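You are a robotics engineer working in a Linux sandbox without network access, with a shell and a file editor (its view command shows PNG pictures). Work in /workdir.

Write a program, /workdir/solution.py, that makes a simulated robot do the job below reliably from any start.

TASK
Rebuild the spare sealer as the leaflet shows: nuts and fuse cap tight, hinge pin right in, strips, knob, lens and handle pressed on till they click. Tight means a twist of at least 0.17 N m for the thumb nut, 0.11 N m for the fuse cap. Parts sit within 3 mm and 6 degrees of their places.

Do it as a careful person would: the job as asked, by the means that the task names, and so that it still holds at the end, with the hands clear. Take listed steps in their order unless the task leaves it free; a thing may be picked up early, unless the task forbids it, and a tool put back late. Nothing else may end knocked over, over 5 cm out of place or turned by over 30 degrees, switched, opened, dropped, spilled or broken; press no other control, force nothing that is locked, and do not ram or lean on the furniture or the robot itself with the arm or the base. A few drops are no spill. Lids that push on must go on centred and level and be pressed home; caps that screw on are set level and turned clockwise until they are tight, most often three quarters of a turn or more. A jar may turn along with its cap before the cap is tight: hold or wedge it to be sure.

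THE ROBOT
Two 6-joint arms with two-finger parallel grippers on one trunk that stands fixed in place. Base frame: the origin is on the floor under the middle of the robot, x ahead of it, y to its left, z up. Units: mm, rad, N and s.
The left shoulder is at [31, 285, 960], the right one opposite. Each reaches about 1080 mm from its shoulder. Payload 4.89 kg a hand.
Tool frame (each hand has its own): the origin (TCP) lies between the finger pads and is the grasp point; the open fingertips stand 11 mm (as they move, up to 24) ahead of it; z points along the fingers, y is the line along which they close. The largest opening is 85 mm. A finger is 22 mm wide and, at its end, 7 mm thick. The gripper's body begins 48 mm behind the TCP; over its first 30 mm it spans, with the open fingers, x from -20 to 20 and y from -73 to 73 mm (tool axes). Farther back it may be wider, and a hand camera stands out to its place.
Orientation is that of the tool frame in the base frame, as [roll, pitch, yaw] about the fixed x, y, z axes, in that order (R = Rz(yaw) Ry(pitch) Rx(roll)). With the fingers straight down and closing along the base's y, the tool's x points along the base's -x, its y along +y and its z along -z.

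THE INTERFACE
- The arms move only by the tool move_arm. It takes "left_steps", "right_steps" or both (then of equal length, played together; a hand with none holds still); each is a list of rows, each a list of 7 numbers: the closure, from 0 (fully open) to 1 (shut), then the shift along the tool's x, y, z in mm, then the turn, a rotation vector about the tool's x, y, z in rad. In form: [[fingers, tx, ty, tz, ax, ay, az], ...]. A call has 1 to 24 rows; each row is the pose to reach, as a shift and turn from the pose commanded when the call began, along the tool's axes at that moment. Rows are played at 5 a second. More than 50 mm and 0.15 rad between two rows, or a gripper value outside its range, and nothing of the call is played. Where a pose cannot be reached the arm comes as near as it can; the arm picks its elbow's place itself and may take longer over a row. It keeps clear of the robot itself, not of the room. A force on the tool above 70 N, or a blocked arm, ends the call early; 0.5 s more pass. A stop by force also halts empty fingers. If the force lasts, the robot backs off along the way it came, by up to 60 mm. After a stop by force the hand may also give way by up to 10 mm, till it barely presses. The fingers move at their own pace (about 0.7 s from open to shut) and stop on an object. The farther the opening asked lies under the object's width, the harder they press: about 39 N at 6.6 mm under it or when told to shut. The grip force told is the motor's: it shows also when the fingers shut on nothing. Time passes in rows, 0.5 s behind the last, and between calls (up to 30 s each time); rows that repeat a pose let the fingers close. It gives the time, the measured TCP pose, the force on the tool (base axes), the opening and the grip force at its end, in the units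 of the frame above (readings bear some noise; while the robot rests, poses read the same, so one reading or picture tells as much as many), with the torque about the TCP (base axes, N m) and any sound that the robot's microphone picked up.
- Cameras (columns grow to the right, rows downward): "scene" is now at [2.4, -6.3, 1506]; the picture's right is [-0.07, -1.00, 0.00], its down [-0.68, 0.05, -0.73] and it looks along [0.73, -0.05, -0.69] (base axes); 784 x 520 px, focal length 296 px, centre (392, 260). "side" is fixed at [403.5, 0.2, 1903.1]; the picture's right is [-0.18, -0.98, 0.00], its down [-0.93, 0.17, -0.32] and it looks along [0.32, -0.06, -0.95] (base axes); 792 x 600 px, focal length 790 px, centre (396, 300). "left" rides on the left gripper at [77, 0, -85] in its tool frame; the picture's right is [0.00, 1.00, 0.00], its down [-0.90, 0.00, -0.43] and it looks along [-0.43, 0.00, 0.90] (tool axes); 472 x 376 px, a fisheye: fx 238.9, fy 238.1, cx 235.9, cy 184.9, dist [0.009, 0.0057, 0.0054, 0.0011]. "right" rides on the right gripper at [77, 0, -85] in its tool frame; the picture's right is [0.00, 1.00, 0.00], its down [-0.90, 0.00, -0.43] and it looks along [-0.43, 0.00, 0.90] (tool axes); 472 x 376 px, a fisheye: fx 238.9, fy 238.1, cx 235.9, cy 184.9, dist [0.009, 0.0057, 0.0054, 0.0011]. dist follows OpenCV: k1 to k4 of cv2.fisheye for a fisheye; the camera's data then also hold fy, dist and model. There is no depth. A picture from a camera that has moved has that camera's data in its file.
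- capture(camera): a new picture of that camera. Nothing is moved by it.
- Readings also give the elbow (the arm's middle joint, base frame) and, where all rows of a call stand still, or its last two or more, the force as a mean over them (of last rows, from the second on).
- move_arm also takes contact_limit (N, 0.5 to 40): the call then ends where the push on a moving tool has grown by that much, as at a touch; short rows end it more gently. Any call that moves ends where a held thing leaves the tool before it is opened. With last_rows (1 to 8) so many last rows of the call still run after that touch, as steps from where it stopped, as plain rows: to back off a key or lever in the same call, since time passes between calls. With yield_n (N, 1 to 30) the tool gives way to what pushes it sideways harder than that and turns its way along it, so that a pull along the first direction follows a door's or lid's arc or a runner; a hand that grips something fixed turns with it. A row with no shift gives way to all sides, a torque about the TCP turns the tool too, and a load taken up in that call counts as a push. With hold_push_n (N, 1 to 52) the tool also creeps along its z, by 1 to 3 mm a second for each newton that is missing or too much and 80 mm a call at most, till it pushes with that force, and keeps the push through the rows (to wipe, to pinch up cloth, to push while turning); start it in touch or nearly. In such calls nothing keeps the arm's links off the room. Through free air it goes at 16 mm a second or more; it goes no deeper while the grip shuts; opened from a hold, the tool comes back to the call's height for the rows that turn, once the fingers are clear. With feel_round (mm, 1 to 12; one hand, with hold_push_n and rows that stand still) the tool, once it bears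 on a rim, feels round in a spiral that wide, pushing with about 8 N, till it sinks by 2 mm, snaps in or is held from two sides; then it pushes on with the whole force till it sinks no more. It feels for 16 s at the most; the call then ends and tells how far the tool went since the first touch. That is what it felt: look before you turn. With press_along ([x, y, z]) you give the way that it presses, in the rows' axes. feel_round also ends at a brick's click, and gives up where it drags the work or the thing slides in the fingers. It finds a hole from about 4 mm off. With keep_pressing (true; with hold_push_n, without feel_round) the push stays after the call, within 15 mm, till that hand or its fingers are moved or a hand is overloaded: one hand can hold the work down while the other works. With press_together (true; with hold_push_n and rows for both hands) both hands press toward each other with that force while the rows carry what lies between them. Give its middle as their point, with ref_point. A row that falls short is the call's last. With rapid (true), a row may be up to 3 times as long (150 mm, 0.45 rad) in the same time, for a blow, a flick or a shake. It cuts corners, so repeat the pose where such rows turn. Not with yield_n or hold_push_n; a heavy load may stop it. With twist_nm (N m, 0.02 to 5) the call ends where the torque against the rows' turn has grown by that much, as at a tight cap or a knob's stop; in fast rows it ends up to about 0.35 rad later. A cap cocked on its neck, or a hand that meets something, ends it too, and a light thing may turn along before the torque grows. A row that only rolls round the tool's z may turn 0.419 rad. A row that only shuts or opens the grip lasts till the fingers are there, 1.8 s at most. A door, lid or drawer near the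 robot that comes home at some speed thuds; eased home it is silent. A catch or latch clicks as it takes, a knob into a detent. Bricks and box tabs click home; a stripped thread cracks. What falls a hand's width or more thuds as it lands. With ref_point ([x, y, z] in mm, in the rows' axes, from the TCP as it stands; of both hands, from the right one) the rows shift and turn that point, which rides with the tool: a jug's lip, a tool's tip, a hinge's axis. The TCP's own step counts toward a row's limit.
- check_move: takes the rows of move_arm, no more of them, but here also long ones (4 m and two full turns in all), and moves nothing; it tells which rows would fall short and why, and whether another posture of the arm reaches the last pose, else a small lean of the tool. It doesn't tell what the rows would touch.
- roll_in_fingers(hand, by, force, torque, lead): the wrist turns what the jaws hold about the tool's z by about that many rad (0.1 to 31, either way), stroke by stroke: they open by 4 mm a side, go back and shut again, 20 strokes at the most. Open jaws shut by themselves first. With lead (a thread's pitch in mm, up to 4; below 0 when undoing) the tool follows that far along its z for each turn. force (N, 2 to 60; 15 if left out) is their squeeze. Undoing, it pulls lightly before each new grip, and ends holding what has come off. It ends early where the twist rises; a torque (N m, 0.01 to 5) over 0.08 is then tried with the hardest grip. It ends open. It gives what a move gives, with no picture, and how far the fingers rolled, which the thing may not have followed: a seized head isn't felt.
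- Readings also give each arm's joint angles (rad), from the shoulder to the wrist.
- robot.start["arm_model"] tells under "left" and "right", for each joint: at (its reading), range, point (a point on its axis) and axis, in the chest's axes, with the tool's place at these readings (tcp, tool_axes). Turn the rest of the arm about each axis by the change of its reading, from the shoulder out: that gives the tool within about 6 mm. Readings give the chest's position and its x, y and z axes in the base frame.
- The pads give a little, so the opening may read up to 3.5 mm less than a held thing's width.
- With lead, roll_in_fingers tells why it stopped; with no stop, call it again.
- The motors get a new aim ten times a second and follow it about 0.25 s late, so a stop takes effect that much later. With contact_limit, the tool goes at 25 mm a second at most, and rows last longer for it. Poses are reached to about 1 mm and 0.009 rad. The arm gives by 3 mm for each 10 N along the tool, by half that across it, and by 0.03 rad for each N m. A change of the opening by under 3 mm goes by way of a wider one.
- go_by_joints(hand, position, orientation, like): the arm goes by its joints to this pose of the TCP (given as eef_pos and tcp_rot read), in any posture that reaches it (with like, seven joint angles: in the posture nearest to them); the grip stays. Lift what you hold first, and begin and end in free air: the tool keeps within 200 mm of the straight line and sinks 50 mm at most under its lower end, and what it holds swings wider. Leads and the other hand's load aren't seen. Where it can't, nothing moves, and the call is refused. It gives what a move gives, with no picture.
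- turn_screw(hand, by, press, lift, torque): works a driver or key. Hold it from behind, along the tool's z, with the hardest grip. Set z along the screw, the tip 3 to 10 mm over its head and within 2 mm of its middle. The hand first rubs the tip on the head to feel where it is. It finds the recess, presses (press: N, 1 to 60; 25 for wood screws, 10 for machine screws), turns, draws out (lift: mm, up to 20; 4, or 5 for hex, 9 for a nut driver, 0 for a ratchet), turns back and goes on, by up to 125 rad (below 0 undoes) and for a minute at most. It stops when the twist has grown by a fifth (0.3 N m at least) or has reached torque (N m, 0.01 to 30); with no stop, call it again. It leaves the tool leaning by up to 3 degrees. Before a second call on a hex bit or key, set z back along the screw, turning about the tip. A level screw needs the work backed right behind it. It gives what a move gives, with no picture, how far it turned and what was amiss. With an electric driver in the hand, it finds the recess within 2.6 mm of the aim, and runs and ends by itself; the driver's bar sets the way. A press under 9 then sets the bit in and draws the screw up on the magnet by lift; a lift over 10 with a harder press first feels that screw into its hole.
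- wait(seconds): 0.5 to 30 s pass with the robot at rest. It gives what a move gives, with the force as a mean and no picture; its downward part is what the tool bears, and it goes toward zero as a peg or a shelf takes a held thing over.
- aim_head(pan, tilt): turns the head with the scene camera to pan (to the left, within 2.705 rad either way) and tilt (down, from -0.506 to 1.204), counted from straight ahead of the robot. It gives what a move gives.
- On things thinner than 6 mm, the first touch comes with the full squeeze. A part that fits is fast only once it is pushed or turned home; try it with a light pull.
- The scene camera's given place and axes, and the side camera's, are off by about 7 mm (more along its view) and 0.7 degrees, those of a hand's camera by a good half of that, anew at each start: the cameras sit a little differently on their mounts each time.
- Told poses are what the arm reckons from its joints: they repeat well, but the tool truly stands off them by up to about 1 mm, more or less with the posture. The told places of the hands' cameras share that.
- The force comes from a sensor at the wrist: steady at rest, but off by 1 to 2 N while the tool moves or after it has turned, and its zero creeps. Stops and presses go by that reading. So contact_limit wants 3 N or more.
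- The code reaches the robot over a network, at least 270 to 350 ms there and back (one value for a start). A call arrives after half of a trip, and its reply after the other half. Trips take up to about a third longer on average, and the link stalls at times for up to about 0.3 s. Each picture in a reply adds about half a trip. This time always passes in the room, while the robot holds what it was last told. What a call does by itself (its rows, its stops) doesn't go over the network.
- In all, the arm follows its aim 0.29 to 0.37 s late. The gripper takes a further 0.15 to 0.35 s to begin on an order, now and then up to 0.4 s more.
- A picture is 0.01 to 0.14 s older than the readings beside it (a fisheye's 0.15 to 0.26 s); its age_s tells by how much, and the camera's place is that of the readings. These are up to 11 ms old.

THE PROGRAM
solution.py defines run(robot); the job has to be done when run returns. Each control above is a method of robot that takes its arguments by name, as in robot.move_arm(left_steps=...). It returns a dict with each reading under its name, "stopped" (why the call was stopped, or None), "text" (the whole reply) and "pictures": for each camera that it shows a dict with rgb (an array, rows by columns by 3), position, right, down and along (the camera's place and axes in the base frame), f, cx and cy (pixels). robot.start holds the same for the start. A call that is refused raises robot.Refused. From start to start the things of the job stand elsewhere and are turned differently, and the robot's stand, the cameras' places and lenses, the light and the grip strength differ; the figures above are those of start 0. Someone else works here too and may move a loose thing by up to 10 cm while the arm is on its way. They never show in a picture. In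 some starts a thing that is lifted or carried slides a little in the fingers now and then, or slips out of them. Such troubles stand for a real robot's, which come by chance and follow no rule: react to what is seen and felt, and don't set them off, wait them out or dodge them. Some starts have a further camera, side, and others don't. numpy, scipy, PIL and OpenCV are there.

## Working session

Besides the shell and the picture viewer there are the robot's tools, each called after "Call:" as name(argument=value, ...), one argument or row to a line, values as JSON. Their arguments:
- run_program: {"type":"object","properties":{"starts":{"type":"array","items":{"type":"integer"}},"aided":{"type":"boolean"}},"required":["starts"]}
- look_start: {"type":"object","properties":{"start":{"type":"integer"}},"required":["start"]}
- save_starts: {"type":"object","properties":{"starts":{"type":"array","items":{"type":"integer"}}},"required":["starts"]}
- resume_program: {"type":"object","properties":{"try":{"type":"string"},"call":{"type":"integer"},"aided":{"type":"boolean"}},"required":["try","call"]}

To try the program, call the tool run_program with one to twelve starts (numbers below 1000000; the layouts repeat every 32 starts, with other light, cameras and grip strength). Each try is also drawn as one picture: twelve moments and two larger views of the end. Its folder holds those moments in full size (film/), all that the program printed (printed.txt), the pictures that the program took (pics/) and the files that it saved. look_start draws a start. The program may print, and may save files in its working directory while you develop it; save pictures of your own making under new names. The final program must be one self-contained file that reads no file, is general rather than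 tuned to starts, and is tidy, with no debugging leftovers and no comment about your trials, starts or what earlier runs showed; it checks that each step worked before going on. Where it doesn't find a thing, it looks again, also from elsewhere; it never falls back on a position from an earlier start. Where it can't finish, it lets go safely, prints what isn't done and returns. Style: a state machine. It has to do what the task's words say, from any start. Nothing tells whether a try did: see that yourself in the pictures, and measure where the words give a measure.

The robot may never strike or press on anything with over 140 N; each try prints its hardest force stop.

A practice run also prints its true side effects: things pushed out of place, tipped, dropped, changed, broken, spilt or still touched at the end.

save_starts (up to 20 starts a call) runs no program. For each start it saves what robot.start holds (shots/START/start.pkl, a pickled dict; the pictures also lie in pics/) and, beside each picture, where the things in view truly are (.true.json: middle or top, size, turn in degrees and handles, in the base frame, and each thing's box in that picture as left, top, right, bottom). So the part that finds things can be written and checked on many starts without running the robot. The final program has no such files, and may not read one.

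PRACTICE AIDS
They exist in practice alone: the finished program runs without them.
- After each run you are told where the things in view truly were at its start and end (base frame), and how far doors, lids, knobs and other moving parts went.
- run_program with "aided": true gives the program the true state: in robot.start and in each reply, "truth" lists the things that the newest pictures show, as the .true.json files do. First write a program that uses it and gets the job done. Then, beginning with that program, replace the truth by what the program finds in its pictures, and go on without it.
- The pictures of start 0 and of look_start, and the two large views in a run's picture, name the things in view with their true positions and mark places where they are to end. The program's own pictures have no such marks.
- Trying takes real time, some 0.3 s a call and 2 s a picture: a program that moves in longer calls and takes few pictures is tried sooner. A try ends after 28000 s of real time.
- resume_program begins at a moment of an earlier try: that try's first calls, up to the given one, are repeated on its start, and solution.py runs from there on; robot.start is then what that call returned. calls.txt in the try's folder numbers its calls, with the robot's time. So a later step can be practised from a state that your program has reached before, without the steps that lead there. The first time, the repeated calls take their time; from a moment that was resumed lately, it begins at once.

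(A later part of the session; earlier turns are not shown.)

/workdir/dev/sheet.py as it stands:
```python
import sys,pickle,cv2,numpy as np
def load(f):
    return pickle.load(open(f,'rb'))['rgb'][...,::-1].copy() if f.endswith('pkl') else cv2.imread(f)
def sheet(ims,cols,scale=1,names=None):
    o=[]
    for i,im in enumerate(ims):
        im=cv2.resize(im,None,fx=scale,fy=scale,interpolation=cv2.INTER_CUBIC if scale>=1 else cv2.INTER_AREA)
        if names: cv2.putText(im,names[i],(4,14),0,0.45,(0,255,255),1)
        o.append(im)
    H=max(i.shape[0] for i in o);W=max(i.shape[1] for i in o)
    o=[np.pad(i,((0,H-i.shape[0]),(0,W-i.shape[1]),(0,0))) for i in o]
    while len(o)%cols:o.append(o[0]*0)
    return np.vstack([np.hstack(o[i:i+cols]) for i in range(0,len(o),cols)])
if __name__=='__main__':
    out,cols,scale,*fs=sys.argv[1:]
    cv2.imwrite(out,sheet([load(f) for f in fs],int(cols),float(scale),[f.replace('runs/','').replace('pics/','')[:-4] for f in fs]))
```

```bash
cd /workdir; f=runs/010_start7/log.txt; grep -n -E "== plan" $f | head -20 | cut -c1-60; awk '/== plan 0/,/== plan 2/' $f | cut -c1-190
```

```text
74:== plan 0 insulating bar t93.9 call51 cpu23
111:== plan 1 ceramic bush t147.8 call67 cpu24
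149:== plan 2 ceramic bush t180.5 call83 cpu25
192:== plan 3 heating element t220.2 call101 cpu26
230:== plan 4 thumb nut t262.9 call117 cpu27
== plan 0 insulating bar t93.9 call51 cpu23
PLAN left 0.5 last True play 12 hold [ 0.    0.   24.46] pitch 0 part [-114.31 -124.43   10.48    5.87   -4.94   99.72]
== pick 0 insulating bar t93.9 call51 cpu24
   #52 t119.9 r rows23 {'rapid': True} -> [-547.23 -933.83  390.2 ] F [3.5, -2.8, -1.2] M [0.44, 0.46, -0.01] gap 85.1 0.1  {"right joints allow a turn about the tool's z of": [3.142, -2.967
   #53 t125.9 l rows23 {'rapid': True} -> [-114.41 -127.02   81.09] F [-1.1, -3.7, -0.1] M [0.53, -0.15, -0.03] gap 60.4 0.1  {"left joints allow a turn about the tool's z of": [1.92, -4.014
   #54 capture left [[-113.3, -125.6, 17.5]]
      match 0.72 seen 1.00 [ 0.54 -0.45  0.  ] [-0.    0.   -0.03]
CONFIRM [-0.    0.   -0.03] [ 0.54 -0.45  0.  ] 0.7162051191701431 1.0
   #55 t128.2 l rows1 {} -> [-112.21 -127.52   81.99] F [-1.3, -3.6, -0.9] M [0.5, -0.15, -0.03] gap 26.2 0.1  {"left joints allow a turn about the tool's z of": [1.92, -4.014]} 
   #56 t131.6 l rows12 {'contact_limit': 5} -> [-112.71 -127.92   34.39] F [0.2, -0.1, 0.7] M [0.01, 0.04, 0.02] gap 26.2 0.1  {"left joints allow a turn about the tool's z of": [1.92, -4.01
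   #57 t133.2 l rows1 {} -> [-112.71 -127.92   34.29] F [0.0, 0.2, 0.6] M [-0.02, 0.0, 0.02] gap 14.1 31.8  {"left joints allow a turn about the tool's z of": [1.92, -4.014]} 
== insert 0 insulating bar t133.2 call57 cpu24
   #58 t136.6 l rows12 {'rapid': False} -> [31.08 14.39 88.79] F [0.0, -0.2, 0.3] M [0.01, 0.01, 0.02] gap 14.1 32.5  {"left joints allow a turn about the tool's z of": [1.571, -4.538]} 
   #59 capture left [[31.5, 14.6, 72.5]]
      match 0.73 seen 0.63 [-0.1  -0.22 -0.  ] [-0.03 -0.   -0.06]
      match 0.72 seen 0.63 [-0.08 -0.33  0.07] [ 0.29 -0.   -0.04]
HELD [-0.22 -0.1   0.  ] [-0.   -0.03  0.06]
SEAT [0.17 0.02 0.28] 0.0
   #60 t138.5 l rows2 {} -> [31.38 14.39 82.69] F [0.0, -0.2, 0.4] M [0.03, 0.03, 0.01] gap 14.1 31.8  {"left joints allow a turn about the tool's z of": [1.571, -4.538]} 
   #61 capture left [[31.5, 14.6, 66.5]]
      match 0.72 seen 0.63 [0.02 0.22 0.  ] [-0.    0.    0.03]
      match 0.72 seen 0.63 [0.04 0.25 0.39] [-0.19  0.    0.04]
HELD [ 0.22  0.02 -0.  ] [ 0.   -0.   -0.03]
SEAT [ 0.15 -0.17  0.31] 0.01
   #62 t140.2 l rows1 {} -> [30.18 15.19 81.59] F [0.4, -0.7, 0.4] M [0.09, 0.06, 0.01] gap 14.1 31.9  {"left joints allow a turn about the tool's z of": [1.571, -4.538]} 
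OVER [-0.74 -0.05  7.26  0.    0.    0.  ]
   #63 t142.6 l rows5 {'contact_limit': 4} -> [29.88 14.99 73.79] F [0.2, 0.4, 0.3] M [-0.06, 0.0, -0.05] gap 14.1 32.1 stopped in row 5 (left hand): the force on the tool changed by as much
OVER [-0.54 -0.35 -0.54  0.    0.    0.  ]
OVER [-0.54 -0.35 -0.54  0.    0.    0.  ]
   #64 t144.6 l rows1 {} -> [29.88 14.89 73.89] F [0.0, 0.0, 0.2] M [-0.02, 0.0, -0.02] gap 17.9 0.2  {"left joints allow a turn about the tool's z of": [1.571, -4.538]} 
   #65 t146.1 l rows2 {} -> [ 29.88  14.89 100.19] F [0.2, 0.1, -0.7] M [0.0, 0.03, 0.01] gap 17.9 0.0  {"left joints allow a turn about the tool's z of": [1.571, -4.538]} 
== check 0 insulating bar t146.1 call65 cpu24
   #66 t147.8 l rows1 {} -> [29.88 14.99 99.99] F [-0.1, 0.4, -0.7] M [-0.07, -0.02, -0.01] gap 70.3 0.1  {"left joints allow a turn about the tool's z of": [1.571, -4.538]} 
   #67 capture left [[30.5, 15.6, 56.5]]
SEAT [0.38 0.05 0.19] 0.04
      match 0.75 seen 1.00 [-0.71  0.28 -0.6 ] [ 0.16 -0.02  0.09]
CHECK insulating bar [-0.28 -0.71 -0.6   0.02  0.16  0.09] 0.7484635372181465 1.0
== plan 1 ceramic bush t147.8 call67 cpu24
PLAN left 2.8 last True play 12 hold [-7.68  0.   27.3 ] pitch -30 part [  36.21 -334.34    0.      0.      0.     -0.01]
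== pick 1 ceramic bush t147.8 call67 cpu25
   #68 t152.1 l rows12 {'rapid': True} -> [  28.69 -330.71   65.99] F [1.1, 3.6, -0.3] M [-0.45, 0.11, -0.25] gap 60.4 0.1  {"left joints allow a turn about the tool's z of": [2.967, -3.142]
   #69 capture left [[-83.9, -399.6, 6.5], [38.0, -334.4, 6.5]]
      match 0.88 seen 1.00 [0.88 0.05 0.  ] [0. 0. 0.]
CONFIRM [0. 0. 0.] [0.88 0.05 0.  ] 0.8765520184714949 1.0
   #70 t154.4 l rows1 {} -> [  30.89 -330.21   67.79] F [0.8, 3.1, -0.7] M [-0.42, 0.03, -0.22] gap 30.4 0.1  {"left joints allow a turn about the tool's z of": [2.967, -2.967]} 
   #71 t157.5 l rows11 {'contact_limit': 5} -> [  30.79 -330.51   26.89] F [0.3, 0.0, 0.9] M [0.05, 0.09, 0.01] gap 30.4 0.2  {"left joints allow a turn about the tool's z of": [2.967, -2.96
   #72 t159.0 l rows1 {} -> [  30.69 -330.51   27.09] F [0.2, 0.3, 0.8] M [-0.02, 0.06, -0.02] gap 16.7 31.3  {"left joints allow a turn about the tool's z of": [2.967, -2.967]} 
== insert 1 ceramic bush t159.0 call72 cpu25
   #73 t163.8 l rows19 {'rapid': False} -> [ 29.91 127.99 121.79] F [1.0, 4.0, 0.2] M [-0.47, 0.09, 0.04] gap 16.7 31.3  {"left joints allow a turn about the tool's z of": [4.538, -1.571]} 
   #74 capture left [[-83.9, -399.6, 6.5], [31.3, 136.6, 101.5]]
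      match 0.47 seen 0.54 [0.07 0.65 0.03] [ 0.38 -0.07 -0.  ]
      match 0.72 seen 0.54 [-0.29 -1.05  1.21] [ 3.   -0.52 -0.  ]
HELD [ 0.34  0.11 -1.59] [ 0.   -3.04  0.  ]
SEAT [ 0.26 -0.24  0.25] 0.0
   #75 t165.7 l rows2 {} -> [ 30.11 129.89 115.79] F [0.9, 3.6, 0.7] M [-0.47, 0.09, 0.01] gap 16.7 31.4  {"left joints allow a turn about the tool's z of": [4.538, -1.571]} 
   #76 capture left [[-83.9, -399.6, 6.5], [31.3, 136.6, 95.5]]
      match 0.92 seen 0.54 [-0.2  -0.5  -0.01] [-0.28  0.05 -0.  ]
      match 0.90 seen 0.54 [-0.1  -0.17 -0.42] [-2.29  0.4  -0.  ]
HELD [ 0.48  0.11 -0.23] [-0.    0.28  0.  ]
SEAT [ 0.21 -0.21  0.66] 0.01
   #77 t167.4 l rows1 {} -> [ 29.41 130.59 114.19] F [1.3, 3.9, 0.4] M [-0.5, 0.16, 0.04] gap 16.7 31.7  {"left joints allow a turn about the tool's z of": [4.538, -1.571]} 
OVER [ 0.29  0.28 37.36  0.    0.    0.  ]
   #78 t168.9 l rows20 {'contact_limit': 4} -> [ 29.41 130.49 114.09] F [-0.4, -0.3, 0.0] M [0.06, -0.06, -0.01] gap 16.7 32.1 stopped in row 3 (left hand): the force on the tool changed by 
OVER [ 0.19  0.26 37.26  0.    0.    0.  ]
   #79 t175.8 l rows2 {'hold_push_n': 8, 'press_along': [0.45769345544594253, 5.051902066897479e-05, 0.8891100254320505], 'feel_round': 3} -> [ 29.41 127.99  77.49] F [-0.7, 0.8, 1.0] M [0.0
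OVER [-1.79 -0.23  0.75 -0.08 -1.07 -0.24]
OVER [-1.79 -0.23  0.75 -0.08 -1.07 -0.24]
   #80 t177.6 l rows1 {} -> [ 29.41 127.89  77.49] F [-0.4, 0.5, -0.3] M [-0.03, -0.05, 0.0] gap 22.0 0.2  {"left joints allow a turn about the tool's z of": [4.538, -1.571]} 
   #81 t178.7 l rows1 {} -> [ 29.41 127.79  92.79] F [-0.1, 0.2, -0.6] M [0.03, -0.04, 0.01] gap 22.0 0.1  {"left joints allow a turn about the tool's z of": [4.538, -1.571]} 
== check 1 ceramic bush t178.7 call81 cpu25
   #82 t180.5 l rows1 {} -> [ 29.51 127.79  92.89] F [0.3, 0.3, -0.2] M [-0.01, 0.03, 0.05] gap 69.5 0.1  {"left joints allow a turn about the tool's z of": [4.538, -1.571]} 
   #83 capture left [[-83.9, -399.6, 6.5], [31.3, 135.6, 56.5]]
SEAT [ 0.07 -0.26 -0.07] -0.09
      match 0.75 seen 0.76 [0.08 0.13 0.12] [ 0.12  0.08 -0.  ]
CHECK ceramic bush [-0.13  0.08  0.12 -0.08  0.12 -0.  ] 0.7477767251762321 0.7619047619047619
== plan 2 ceramic bush t180.5 call83 cpu25
```

```bash
cd /workdir && f=runs/010_start7/log.txt; awk '/== insert 4/,0' $f | cut -c1-200 | head -70
```

```text
== insert 4 thumb nut t274.8 call122 cpu28
   #123 t278.9 l rows16 {'rapid': False} -> [ 29.2  134.99 123.89] F [0.5, 0.8, 0.0] M [-0.09, 0.06, 0.01] gap 24.3 31.4  {"left joints allow a turn about the tool's z of": [2.967, -2.967]} 
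   #124 capture left [[-51.1, -249.5, 5.5], [30.3, 135.6, 103.5]]
      match 0.13 seen 0.62 [ 0.24 -0.08  0.01] [-0.    0.24  0.  ]
      match 0.39 seen 0.65 [ 3.75 -0.07 -2.2 ] [ 0.03 13.86  0.05]
HELD [-3.42 -0.07  2.68] [ 0.   13.86 -0.  ]
SEAT [-0.3   0.03  0.02] 0.03
   #125 t281.2 l rows4 {} -> [ 18.8  135.07 115.69] F [0.8, 2.0, -0.5] M [-0.27, 0.1, -0.08] gap 24.3 32.1  {"left joints allow a turn about the tool's z of": [2.967, -2.967]} 
   #126 capture left [[-51.1, -249.5, 5.5], [25.3, 135.6, 96.5]]
      match 0.37 seen 0.68 [-0.16 -0.35 -0.03] [-0.01  0.2  -0.02]
      match 0.48 seen 0.69 [ 2.18 -0.43 -1.84] [-0.01  0.43 -0.02]
HELD [-1.37 -0.43  2.51] [0.02 0.43 0.02]
SEAT [ 0.07  0.34 -0.1 ] 0.02
   #127 t283.0 l rows1 {} -> [ 16.4  135.67 116.49] F [0.5, 1.3, -0.3] M [-0.18, 0.04, -0.04] gap 24.3 31.7  {"left joints allow a turn about the tool's z of": [2.967, -2.967]} 
OVER [ 0.19 -0.15 18.02  0.    0.    0.  ]
   #128 t285.0 l rows10 {'contact_limit': 4} -> [ 16.6  135.47 111.29] F [-0.3, 0.4, 0.6] M [-0.06, 0.02, 0.01] gap 24.3 31.4 stopped in row 6 (left hand): the force on the tool changed by as much {"l
OVER [ 0.39 -0.35 12.82  0.    0.    0.  ]
   #129 t291.4 l rows2 {'hold_push_n': 8, 'press_along': [0.3712426194771518, -0.00022000528424717043, 0.9285358410505326], 'feel_round': 3} -> [ 11.5  134.86 102.79] F [-1.4, 0.5, 0.7] M [-0.06, 0.02
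OVER [-4.49 -0.68  4.42  0.44 -0.44  0.2 ]
OVER [-4.49 -0.68  4.42  0.44 -0.44  0.2 ]
   #130 t292.9 l rows1 {} -> [ 12.2  134.86 102.29] F [0.0, 0.1, 0.6] M [0.0, 0.06, -0.01] gap 29.3 0.0  {"left joints allow a turn about the tool's z of": [2.967, -2.967]} 
   #131 t294.1 l rows1 {} -> [ 12.   134.96 114.79] F [0.2, -0.1, -0.3] M [0.02, 0.03, 0.0] gap 29.3 0.1  {"left joints allow a turn about the tool's z of": [2.967, -2.967]} 
== screw 4 thumb nut t294.1 call131 cpu28
   #132 t297.7 l rows13 {'rapid': True} -> [ 31.4  135.69 129.09] F [1.0, 5.2, 1.1] M [-0.68, 0.12, -0.03] gap 50.5 0.1  {"left joints allow a turn about the tool's z of": [5.76, -0.175]} 
   #133 capture left [[-51.1, -249.5, 5.5], [-17.7, 139.5, 55.5]]
SEAT [-0.11  0.    0.24] -0.02
   #134 t299.8 l rows1 {} -> [ 30.5  135.29 129.19] F [1.3, 5.0, 0.8] M [-0.64, 0.15, -0.03] gap 32.3 0.0  {"left joints allow a turn about the tool's z of": [5.76, -0.175]} 
   #135 t302.2 l rows7 {'contact_limit': 6} -> [ 30.4  134.99  96.99] F [0.4, -0.2, 0.2] M [0.04, 0.03, 0.01] gap 32.3 0.1  {"left joints allow a turn about the tool's z of": [5.76, -0.175]} 
   #136 t303.9 l rows1 {} -> [ 30.4  134.89  96.79] F [0.6, 0.8, 0.1] M [0.11, -0.07, -0.02] gap 5.3 31.8  {"left joints allow a turn about the tool's z of": [5.76, -0.175]} 
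   #137 t312.1 l rows24 {'twist_nm': 0.34} -> [ 29.8  135.39  96.59] F [-2.8, -4.3, 1.9] M [0.92, -0.29, 0.17] gap 5.7 32.3  {"left joints allow a turn about the tool's z of": [2.443, -3.491]} 
   #138 t316.4 l rows17 {'twist_nm': 0.34} -> [ 29.7  134.89  96.39] F [-1.0, -2.8, 2.7] M [0.5, -0.15, 0.08] gap 5.7 31.8  {"left joints allow a turn about the tool's z of": [0.175, -5.934]} 
   #139 t318.0 l rows1 {} -> [ 29.4  134.69  95.19] F [-0.8, -3.9, -0.4] M [0.53, -0.08, -0.01] gap 31.9 0.1  {"left joints allow a turn about the tool's z of": [0.175, -5.934]} 
   #140 t321.7 l rows14 {'rapid': True} -> [ 30.2  134.69  96.39] F [1.8, 7.0, 0.2] M [-0.97, 0.18, 0.0] gap 31.9 0.0  {"left joints allow a turn about the tool's z of": [5.76, -0.175]} 
   #141 t323.9 l rows1 {} -> [ 30.3  135.09  96.29] F [2.1, 8.3, 0.3] M [-0.95, -0.01, -0.02] gap 5.3 31.3  {"left joints allow a turn about the tool's z of": [5.76, -0.175]} 
   #142 t332.5 l rows24 {'twist_nm': 0.34} -> [ 29.9  135.19  96.39] F [-3.1, -3.9, -0.9] M [1.04, -0.14, 0.12] gap 5.7 31.9  {"left joints allow a turn about the tool's z of": [2.443, -3.491]} 
   #143 t336.8 l rows17 {'twist_nm': 0.34} -> [ 29.6  134.59  96.19] F [-1.6, -3.2, 3.1] M [0.55, -0.14, 0.07] gap 5.7 32.0  {"left joints allow a turn about the tool's z of": [0.175, -5.934]} 
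   #144 t338.6 l rows1 {} -> [ 29.5  134.79  95.19] F [-1.4, -4.0, 0.1] M [0.53, -0.19, -0.01] gap 31.9 0.1  {"left joints allow a turn about the tool's z of": [0.175, -5.934]} 
   #145 t342.4 l rows14 {'rapid': True} -> [ 29.8  134.99  96.49] F [2.1, 6.4, 0.8] M [-0.84, 0.24, -0.01] gap 31.9 0.0  {"left joints allow a turn about the tool's z of": [5.76, -0.175]} 
   #146 t344.1 l rows1 {} -> [ 29.9  135.29  96.59] F [1.9, 8.1, 1.7] M [-0.92, 0.31, 0.0] gap 5.3 31.5  {"left joints allow a turn about the tool's z of": [5.76, -0.175]} 
   #147 t352.2 l rows24 {'twist_nm': 0.34} -> [ 29.4  135.49  96.59] F [-5.7, -3.7, -0.6] M [0.87, -0.14, 0.14] gap 5.7 31.1  {"left joints allow a turn about the tool's z of": [2.443, -3.491]} 
   #148 t356.6 l rows17 {'twist_nm': 0.34} -> [ 29.9  134.89  96.59] F [-1.3, -3.1, 2.0] M [0.54, -0.21, 0.07] gap 5.7 31.1  {"left joints allow a turn about the tool's z of": [0.175, -5.934]} 
   #149 t358.2 l rows1 {} -> [ 30.   134.89  95.49] F [-0.8, -4.4, -0.3] M [0.62, -0.06, -0.01] gap 31.9 0.0  {"left joints allow a turn about the tool's z of": [0.175, -5.934]} 
   #150 t361.9 l rows14 {'rapid': True} -> [ 30.1  134.89  96.89] F [1.9, 6.9, 0.6] M [-0.93, 0.2, 0.0] gap 32.3 0.1  {"left joints allow a turn about the tool's z of": [5.76, -0.175]} 
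   #151 t363.7 l rows1 {} -> [ 30.3  135.09  96.79] F [1.5, 7.4, 1.0] M [-0.83, 0.02, -0.01] gap 5.3 31.5  {"left joints allow a turn about the tool's z of": [5.76, -0.175]} 
   #152 t372.1 l rows24 {'twist_nm': 0.34} -> [ 29.4  135.59  96.69] F [-2.6, -3.5, 1.4] M [0.93, -0.16, 0.11] gap 5.7 31.2  {"left joints allow a turn about the tool's z of": [2.443, -3.491]} 
   #153 t376.4 l rows17 {'twist_nm': 0.34} -> [ 29.6  134.69  96.39] F [-1.9, -2.9, 2.9] M [0.54, -0.11, 0.08] gap 5.7 31.9  {"left joints allow a turn about the tool's z of": [0.175, -5.934]} 
   #154 t378.1 l rows1 {} -> [ 29.5  134.69  95.69] F [-1.4, -4.1, -0.5] M [0.55, -0.17, -0.02] gap 31.9 0.0  {"left joints allow a turn about the tool's z of": [0.175, -5.934]} 
   #155 t381.8 l rows14 {'rapid': True} -> [ 29.7  134.79  96.39] F [1.3, 6.7, 0.3] M [-0.88, 0.12, -0.01] gap 32.3 0.0  {"left joints allow a turn about the tool's z of": [5.76, -0.175]} 
   #156 t383.6 l rows1 {} -> [ 29.8  135.09  96.49] F [2.1, 8.6, 0.4] M [-0.89, 0.18, 0.02] gap 5.3 32.0  {"left joints allow a turn about the tool's z of": [5.76, -0.175]} 
   #157 t391.7 l rows24 {'twist_nm': 0.34} -> [ 29.7  135.19  96.49] F [-2.3, -4.3, 1.9] M [0.92, -0.15, 0.15] gap 5.7 31.9  {"left joints allow a turn about the tool's z of": [2.443, -3.491]} 
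   #158 t396.0 l rows17 {'twist_nm': 0.34} -> [ 29.2  134.39  96.29] F [-3.3, -2.1, 3.5] M [0.43, -0.03, 0.11] gap 5.7 31.9  {"left joints allow a turn about the tool's z of": [0.175, -5.934]} 
   #159 t398.2 l rows1 {} -> [ 29.2  134.49  96.29] F [-1.0, -3.6, -0.1] M [0.47, -0.11, -0.02] gap 31.9 0.1  {"left joints allow a turn about the tool's z of": [0.175, -5.934]} 
   #160 t402.1 l rows14 {'rapid': True} -> [ 30.3  134.79  96.19] F [2.2, 6.3, 0.4] M [-0.86, 0.25, -0.02] gap 31.9 0.0  {"left joints allow a turn about the tool's z of": [5.76, -0.175]} 
   #161 t404.0 l rows1 {} -> [ 30.4  135.09  96.19] F [2.0, 8.0, 0.2] M [-0.97, 0.05, -0.02] gap 5.3 31.1  {"left joints allow a turn about the tool's z of": [5.76, -0.175]} 
   #162 t412.1 l rows24 {'twist_nm': 0.34} -> [ 29.5  135.39  96.39] F [-2.4, -3.8, -0.7] M [0.96, -0.15, 0.14] gap 5.7 31.7  {"left joints allow a turn about the tool's z of": [2.443, -3.491]} 
   #163 t416.4 l rows17 {'twist_nm': 0.34} -> [ 29.6  134.69  96.29] F [-2.1, -3.2, 2.4] M [0.49, -0.14, 0.11] gap 5.7 31.8  {"left joints allow a turn about the tool's z of": [0.175, -5.934]} 
   #164 t418.0 l rows1 {} -> [ 29.9  134.69  95.09] F [-1.1, -3.9, -0.4] M [0.5, -0.12, 0.03] gap 31.9 0.1  {"left joints allow a turn about the tool's z of": [0.175, -5.934]} 
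   #165 t421.7 l rows14 {'rapid': True} -> [ 29.6  134.59  96.29] F [1.7, 6.6, 0.6] M [-0.87, 0.21, 0.02] gap 32.3 0.0  {"left joints allow a turn about the tool's z of": [5.76, -0.175]} 
   #166 t423.4 l rows1 {} -> [ 29.8  134.99  96.29] F [1.8, 8.5, 0.9] M [-0.89, 0.13, 0.03] gap 5.3 32.0  {"left joints allow a turn about the tool's z of": [5.76, -0.175]} 
   #167 t431.6 l rows24 {'twist_nm': 0.34} -> [ 29.4  135.49  96.49] F [-3.1, -4.2, -0.1] M [0.85, -0.2, 0.14] gap 5.7 31.9  {"left joints allow a turn about the tool's z of": [2.443, -3.491]} 
   #168 t435.9 l rows17 {'twist_nm': 0.34} -> [ 29.4  134.49  96.39] F [-0.9, -2.9, 1.9] M [0.54, -0.08, 0.09] gap 5.7 31.5  {"left joints allow a turn about the tool's z of": [0.175, -5.934]} 
   #169 t437.4 l rows1 {} -> [ 30.2  134.79  95.49] F [-1.2, -4.1, -0.6] M [0.57, -0.16, 0.0] gap 31.9 0.0  {"left joints allow a turn about the tool's z of": [0.175, -5.934]} 
   #170 t441.1 l rows14 {'rapid': True} -> [ 30.1  134.89  95.99] F [1.3, 6.2, 0.3] M [-0.81, 0.13, 0.02] gap 31.9 0.0  {"left joints allow a turn about the tool's z of": [5.76, -0.175]} 
   #171 t443.0 l rows1 {} -> [ 30.3  135.09  95.89] F [1.6, 6.8, 0.3] M [-0.76, 0.11, 0.02] gap 5.3 31.7  {"left joints allow a turn about the tool's z of": [5.76, -0.175]} 
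   #172 t451.1 l rows24 {'twist_nm': 0.34} -> [ 29.5  135.39  96.09] F [-2.7, -2.9, 0.1] M [0.93, -0.19, 0.12] gap 5.7 32.2  {"left joints allow a turn about the tool's z of": [2.443, -3.491]} 
   #173 t455.5 l rows17 {'twist_nm': 0.34} -> [ 29.7  134.89  96.09] F [-1.6, -4.3, -0.3] M [0.6, -0.14, 0.1] gap 5.7 32.4  {"left joints allow a turn about the tool's z of": [0.175, -5.934]} 
   #174 t457.2 l rows1 {} -> [ 29.7  134.89  96.09] F [-0.9, -4.1, -0.5] M [0.54, -0.09, -0.01] gap 31.9 0.1  {"left joints allow a turn about the tool's z of": [0.175, -5.934]} 
   #175 t461.2 l rows14 {'rapid': True} -> [ 29.6  134.79  96.09] F [1.7, 6.1, 0.9] M [-0.81, 0.18, 0.01] gap 31.9 0.0  {"left joints allow a turn about the tool's z of": [5.76, -0.175]} 
   #176 t463.1 l rows1 {} -> [ 29.7  135.19  96.19] F [2.2, 8.5, 1.3] M [-0.82, 0.24, -0.01] gap 5.3 31.6  {"left joints allow a turn about the tool's z of": [5.76, -0.175]} 
   #177 t471.3 l rows24 {'twist_nm': 0.34} -> [ 29.4  135.39  96.29] F [-2.5, -3.3, -0.3] M [0.88, -0.15, 0.09] gap 5.7 31.5  {"left joints allow a turn about the tool's z of": [2.443, -3.491]} 
```

```bash
cd /workdir && cat > dev/ov.py <<'E'
import sys,cv2,glob,numpy as np
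from sheet import sheet
run,mode,*ns=sys.argv[1:]
ims=[]
for n in ns:
    r=run
    if ':' in n: r,n=n.split(':')
    r=glob.glob(f'/workdir/runs/{r}')[0]
    f=glob.glob(f'{r}/ov/{n}.jpg') if n[-1]!='r' else []
    im=cv2.imread(f[0]) if f else cv2.resize(cv2.imread(glob.glob(f'{r}/pics/{int(n.rstrip("r")):03d}_*.png')[0]),None,fx=2,fy=2,interpolation=cv2.INTER_CUBIC)
    ims.append({'c':im[320:640,312:632],'m':cv2.resize(im[150:710,192:752],(390,390),interpolation=cv2.INTER_AREA),'f':cv2.resize(im,(520,414),interpolation=cv2.INTER_AREA)}[mode])
cv2.imwrite('/workdir/v/a.png',sheet(ims,min(len(ims),{'c':5,'m':4,'f':3}[mode]),1,ns))
E
python3 dev/ov.py 010_start7 c 74r 76 124r 124 126
```

```text
Traceback (most recent call last):
  File "/workdir/dev/ov.py", line 10, in <module>
    im=cv2.imread(f[0]) if f else cv2.resize(cv2.imread(glob.glob(f'{r}/pics/{int(n.rstrip("r")):03d}_*.png')[0]),None,fx=2,fy=2,interpolation=cv2.INTER_CUBIC)
                                                        ~~~~~~~~~~~~~~~~~~~~~~~~~~~~~~~~~~~~~~~~~~~~~~~~~~~~~^^^
IndexError: list index out of range
```

View /workdir/v/a.png

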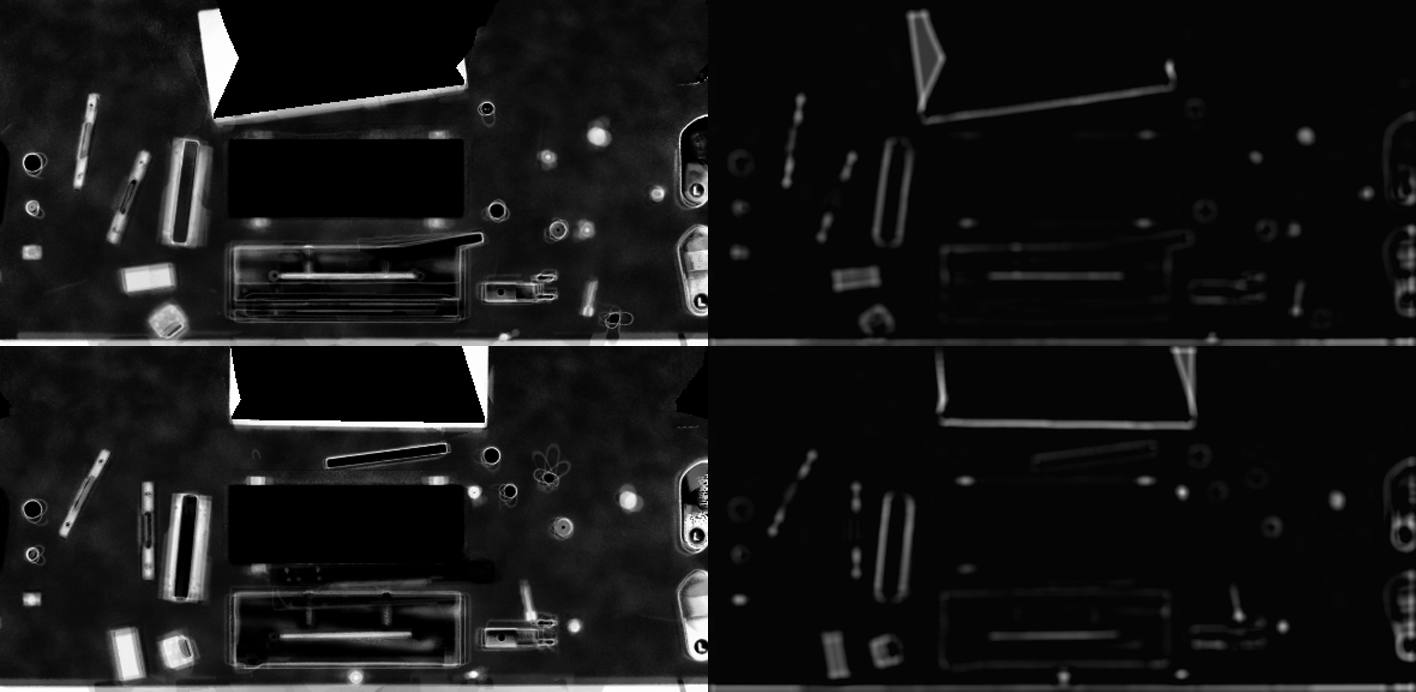

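```bash
cd /workdir && ls runs/010_start7/pics/*.png | xargs -n1 basename | tail -22 | tr '\n' ' '; sed -n '73,76p' runs/010_start7/calls.txt | cut -c1-150; python3 dev/ov.py 010_start7 c 74 76 90 124 126
```

```text
064_right.png 066_right.png 070_left.png 077_left.png 079_left.png 087_left.png 089_left.png 095_left.png 097_left.png 106_left.png 109_left.png 115_left.png 117_left.png 128_left.png 130_left.png 136_left.png 138_left.png 146_left.png 148_left.png 154_left.png 156_left.png 164_left.png 73 163.8 s move_arm
74 164.2 s capture
75 165.7 s move_arm
76 166.0 s capture
```

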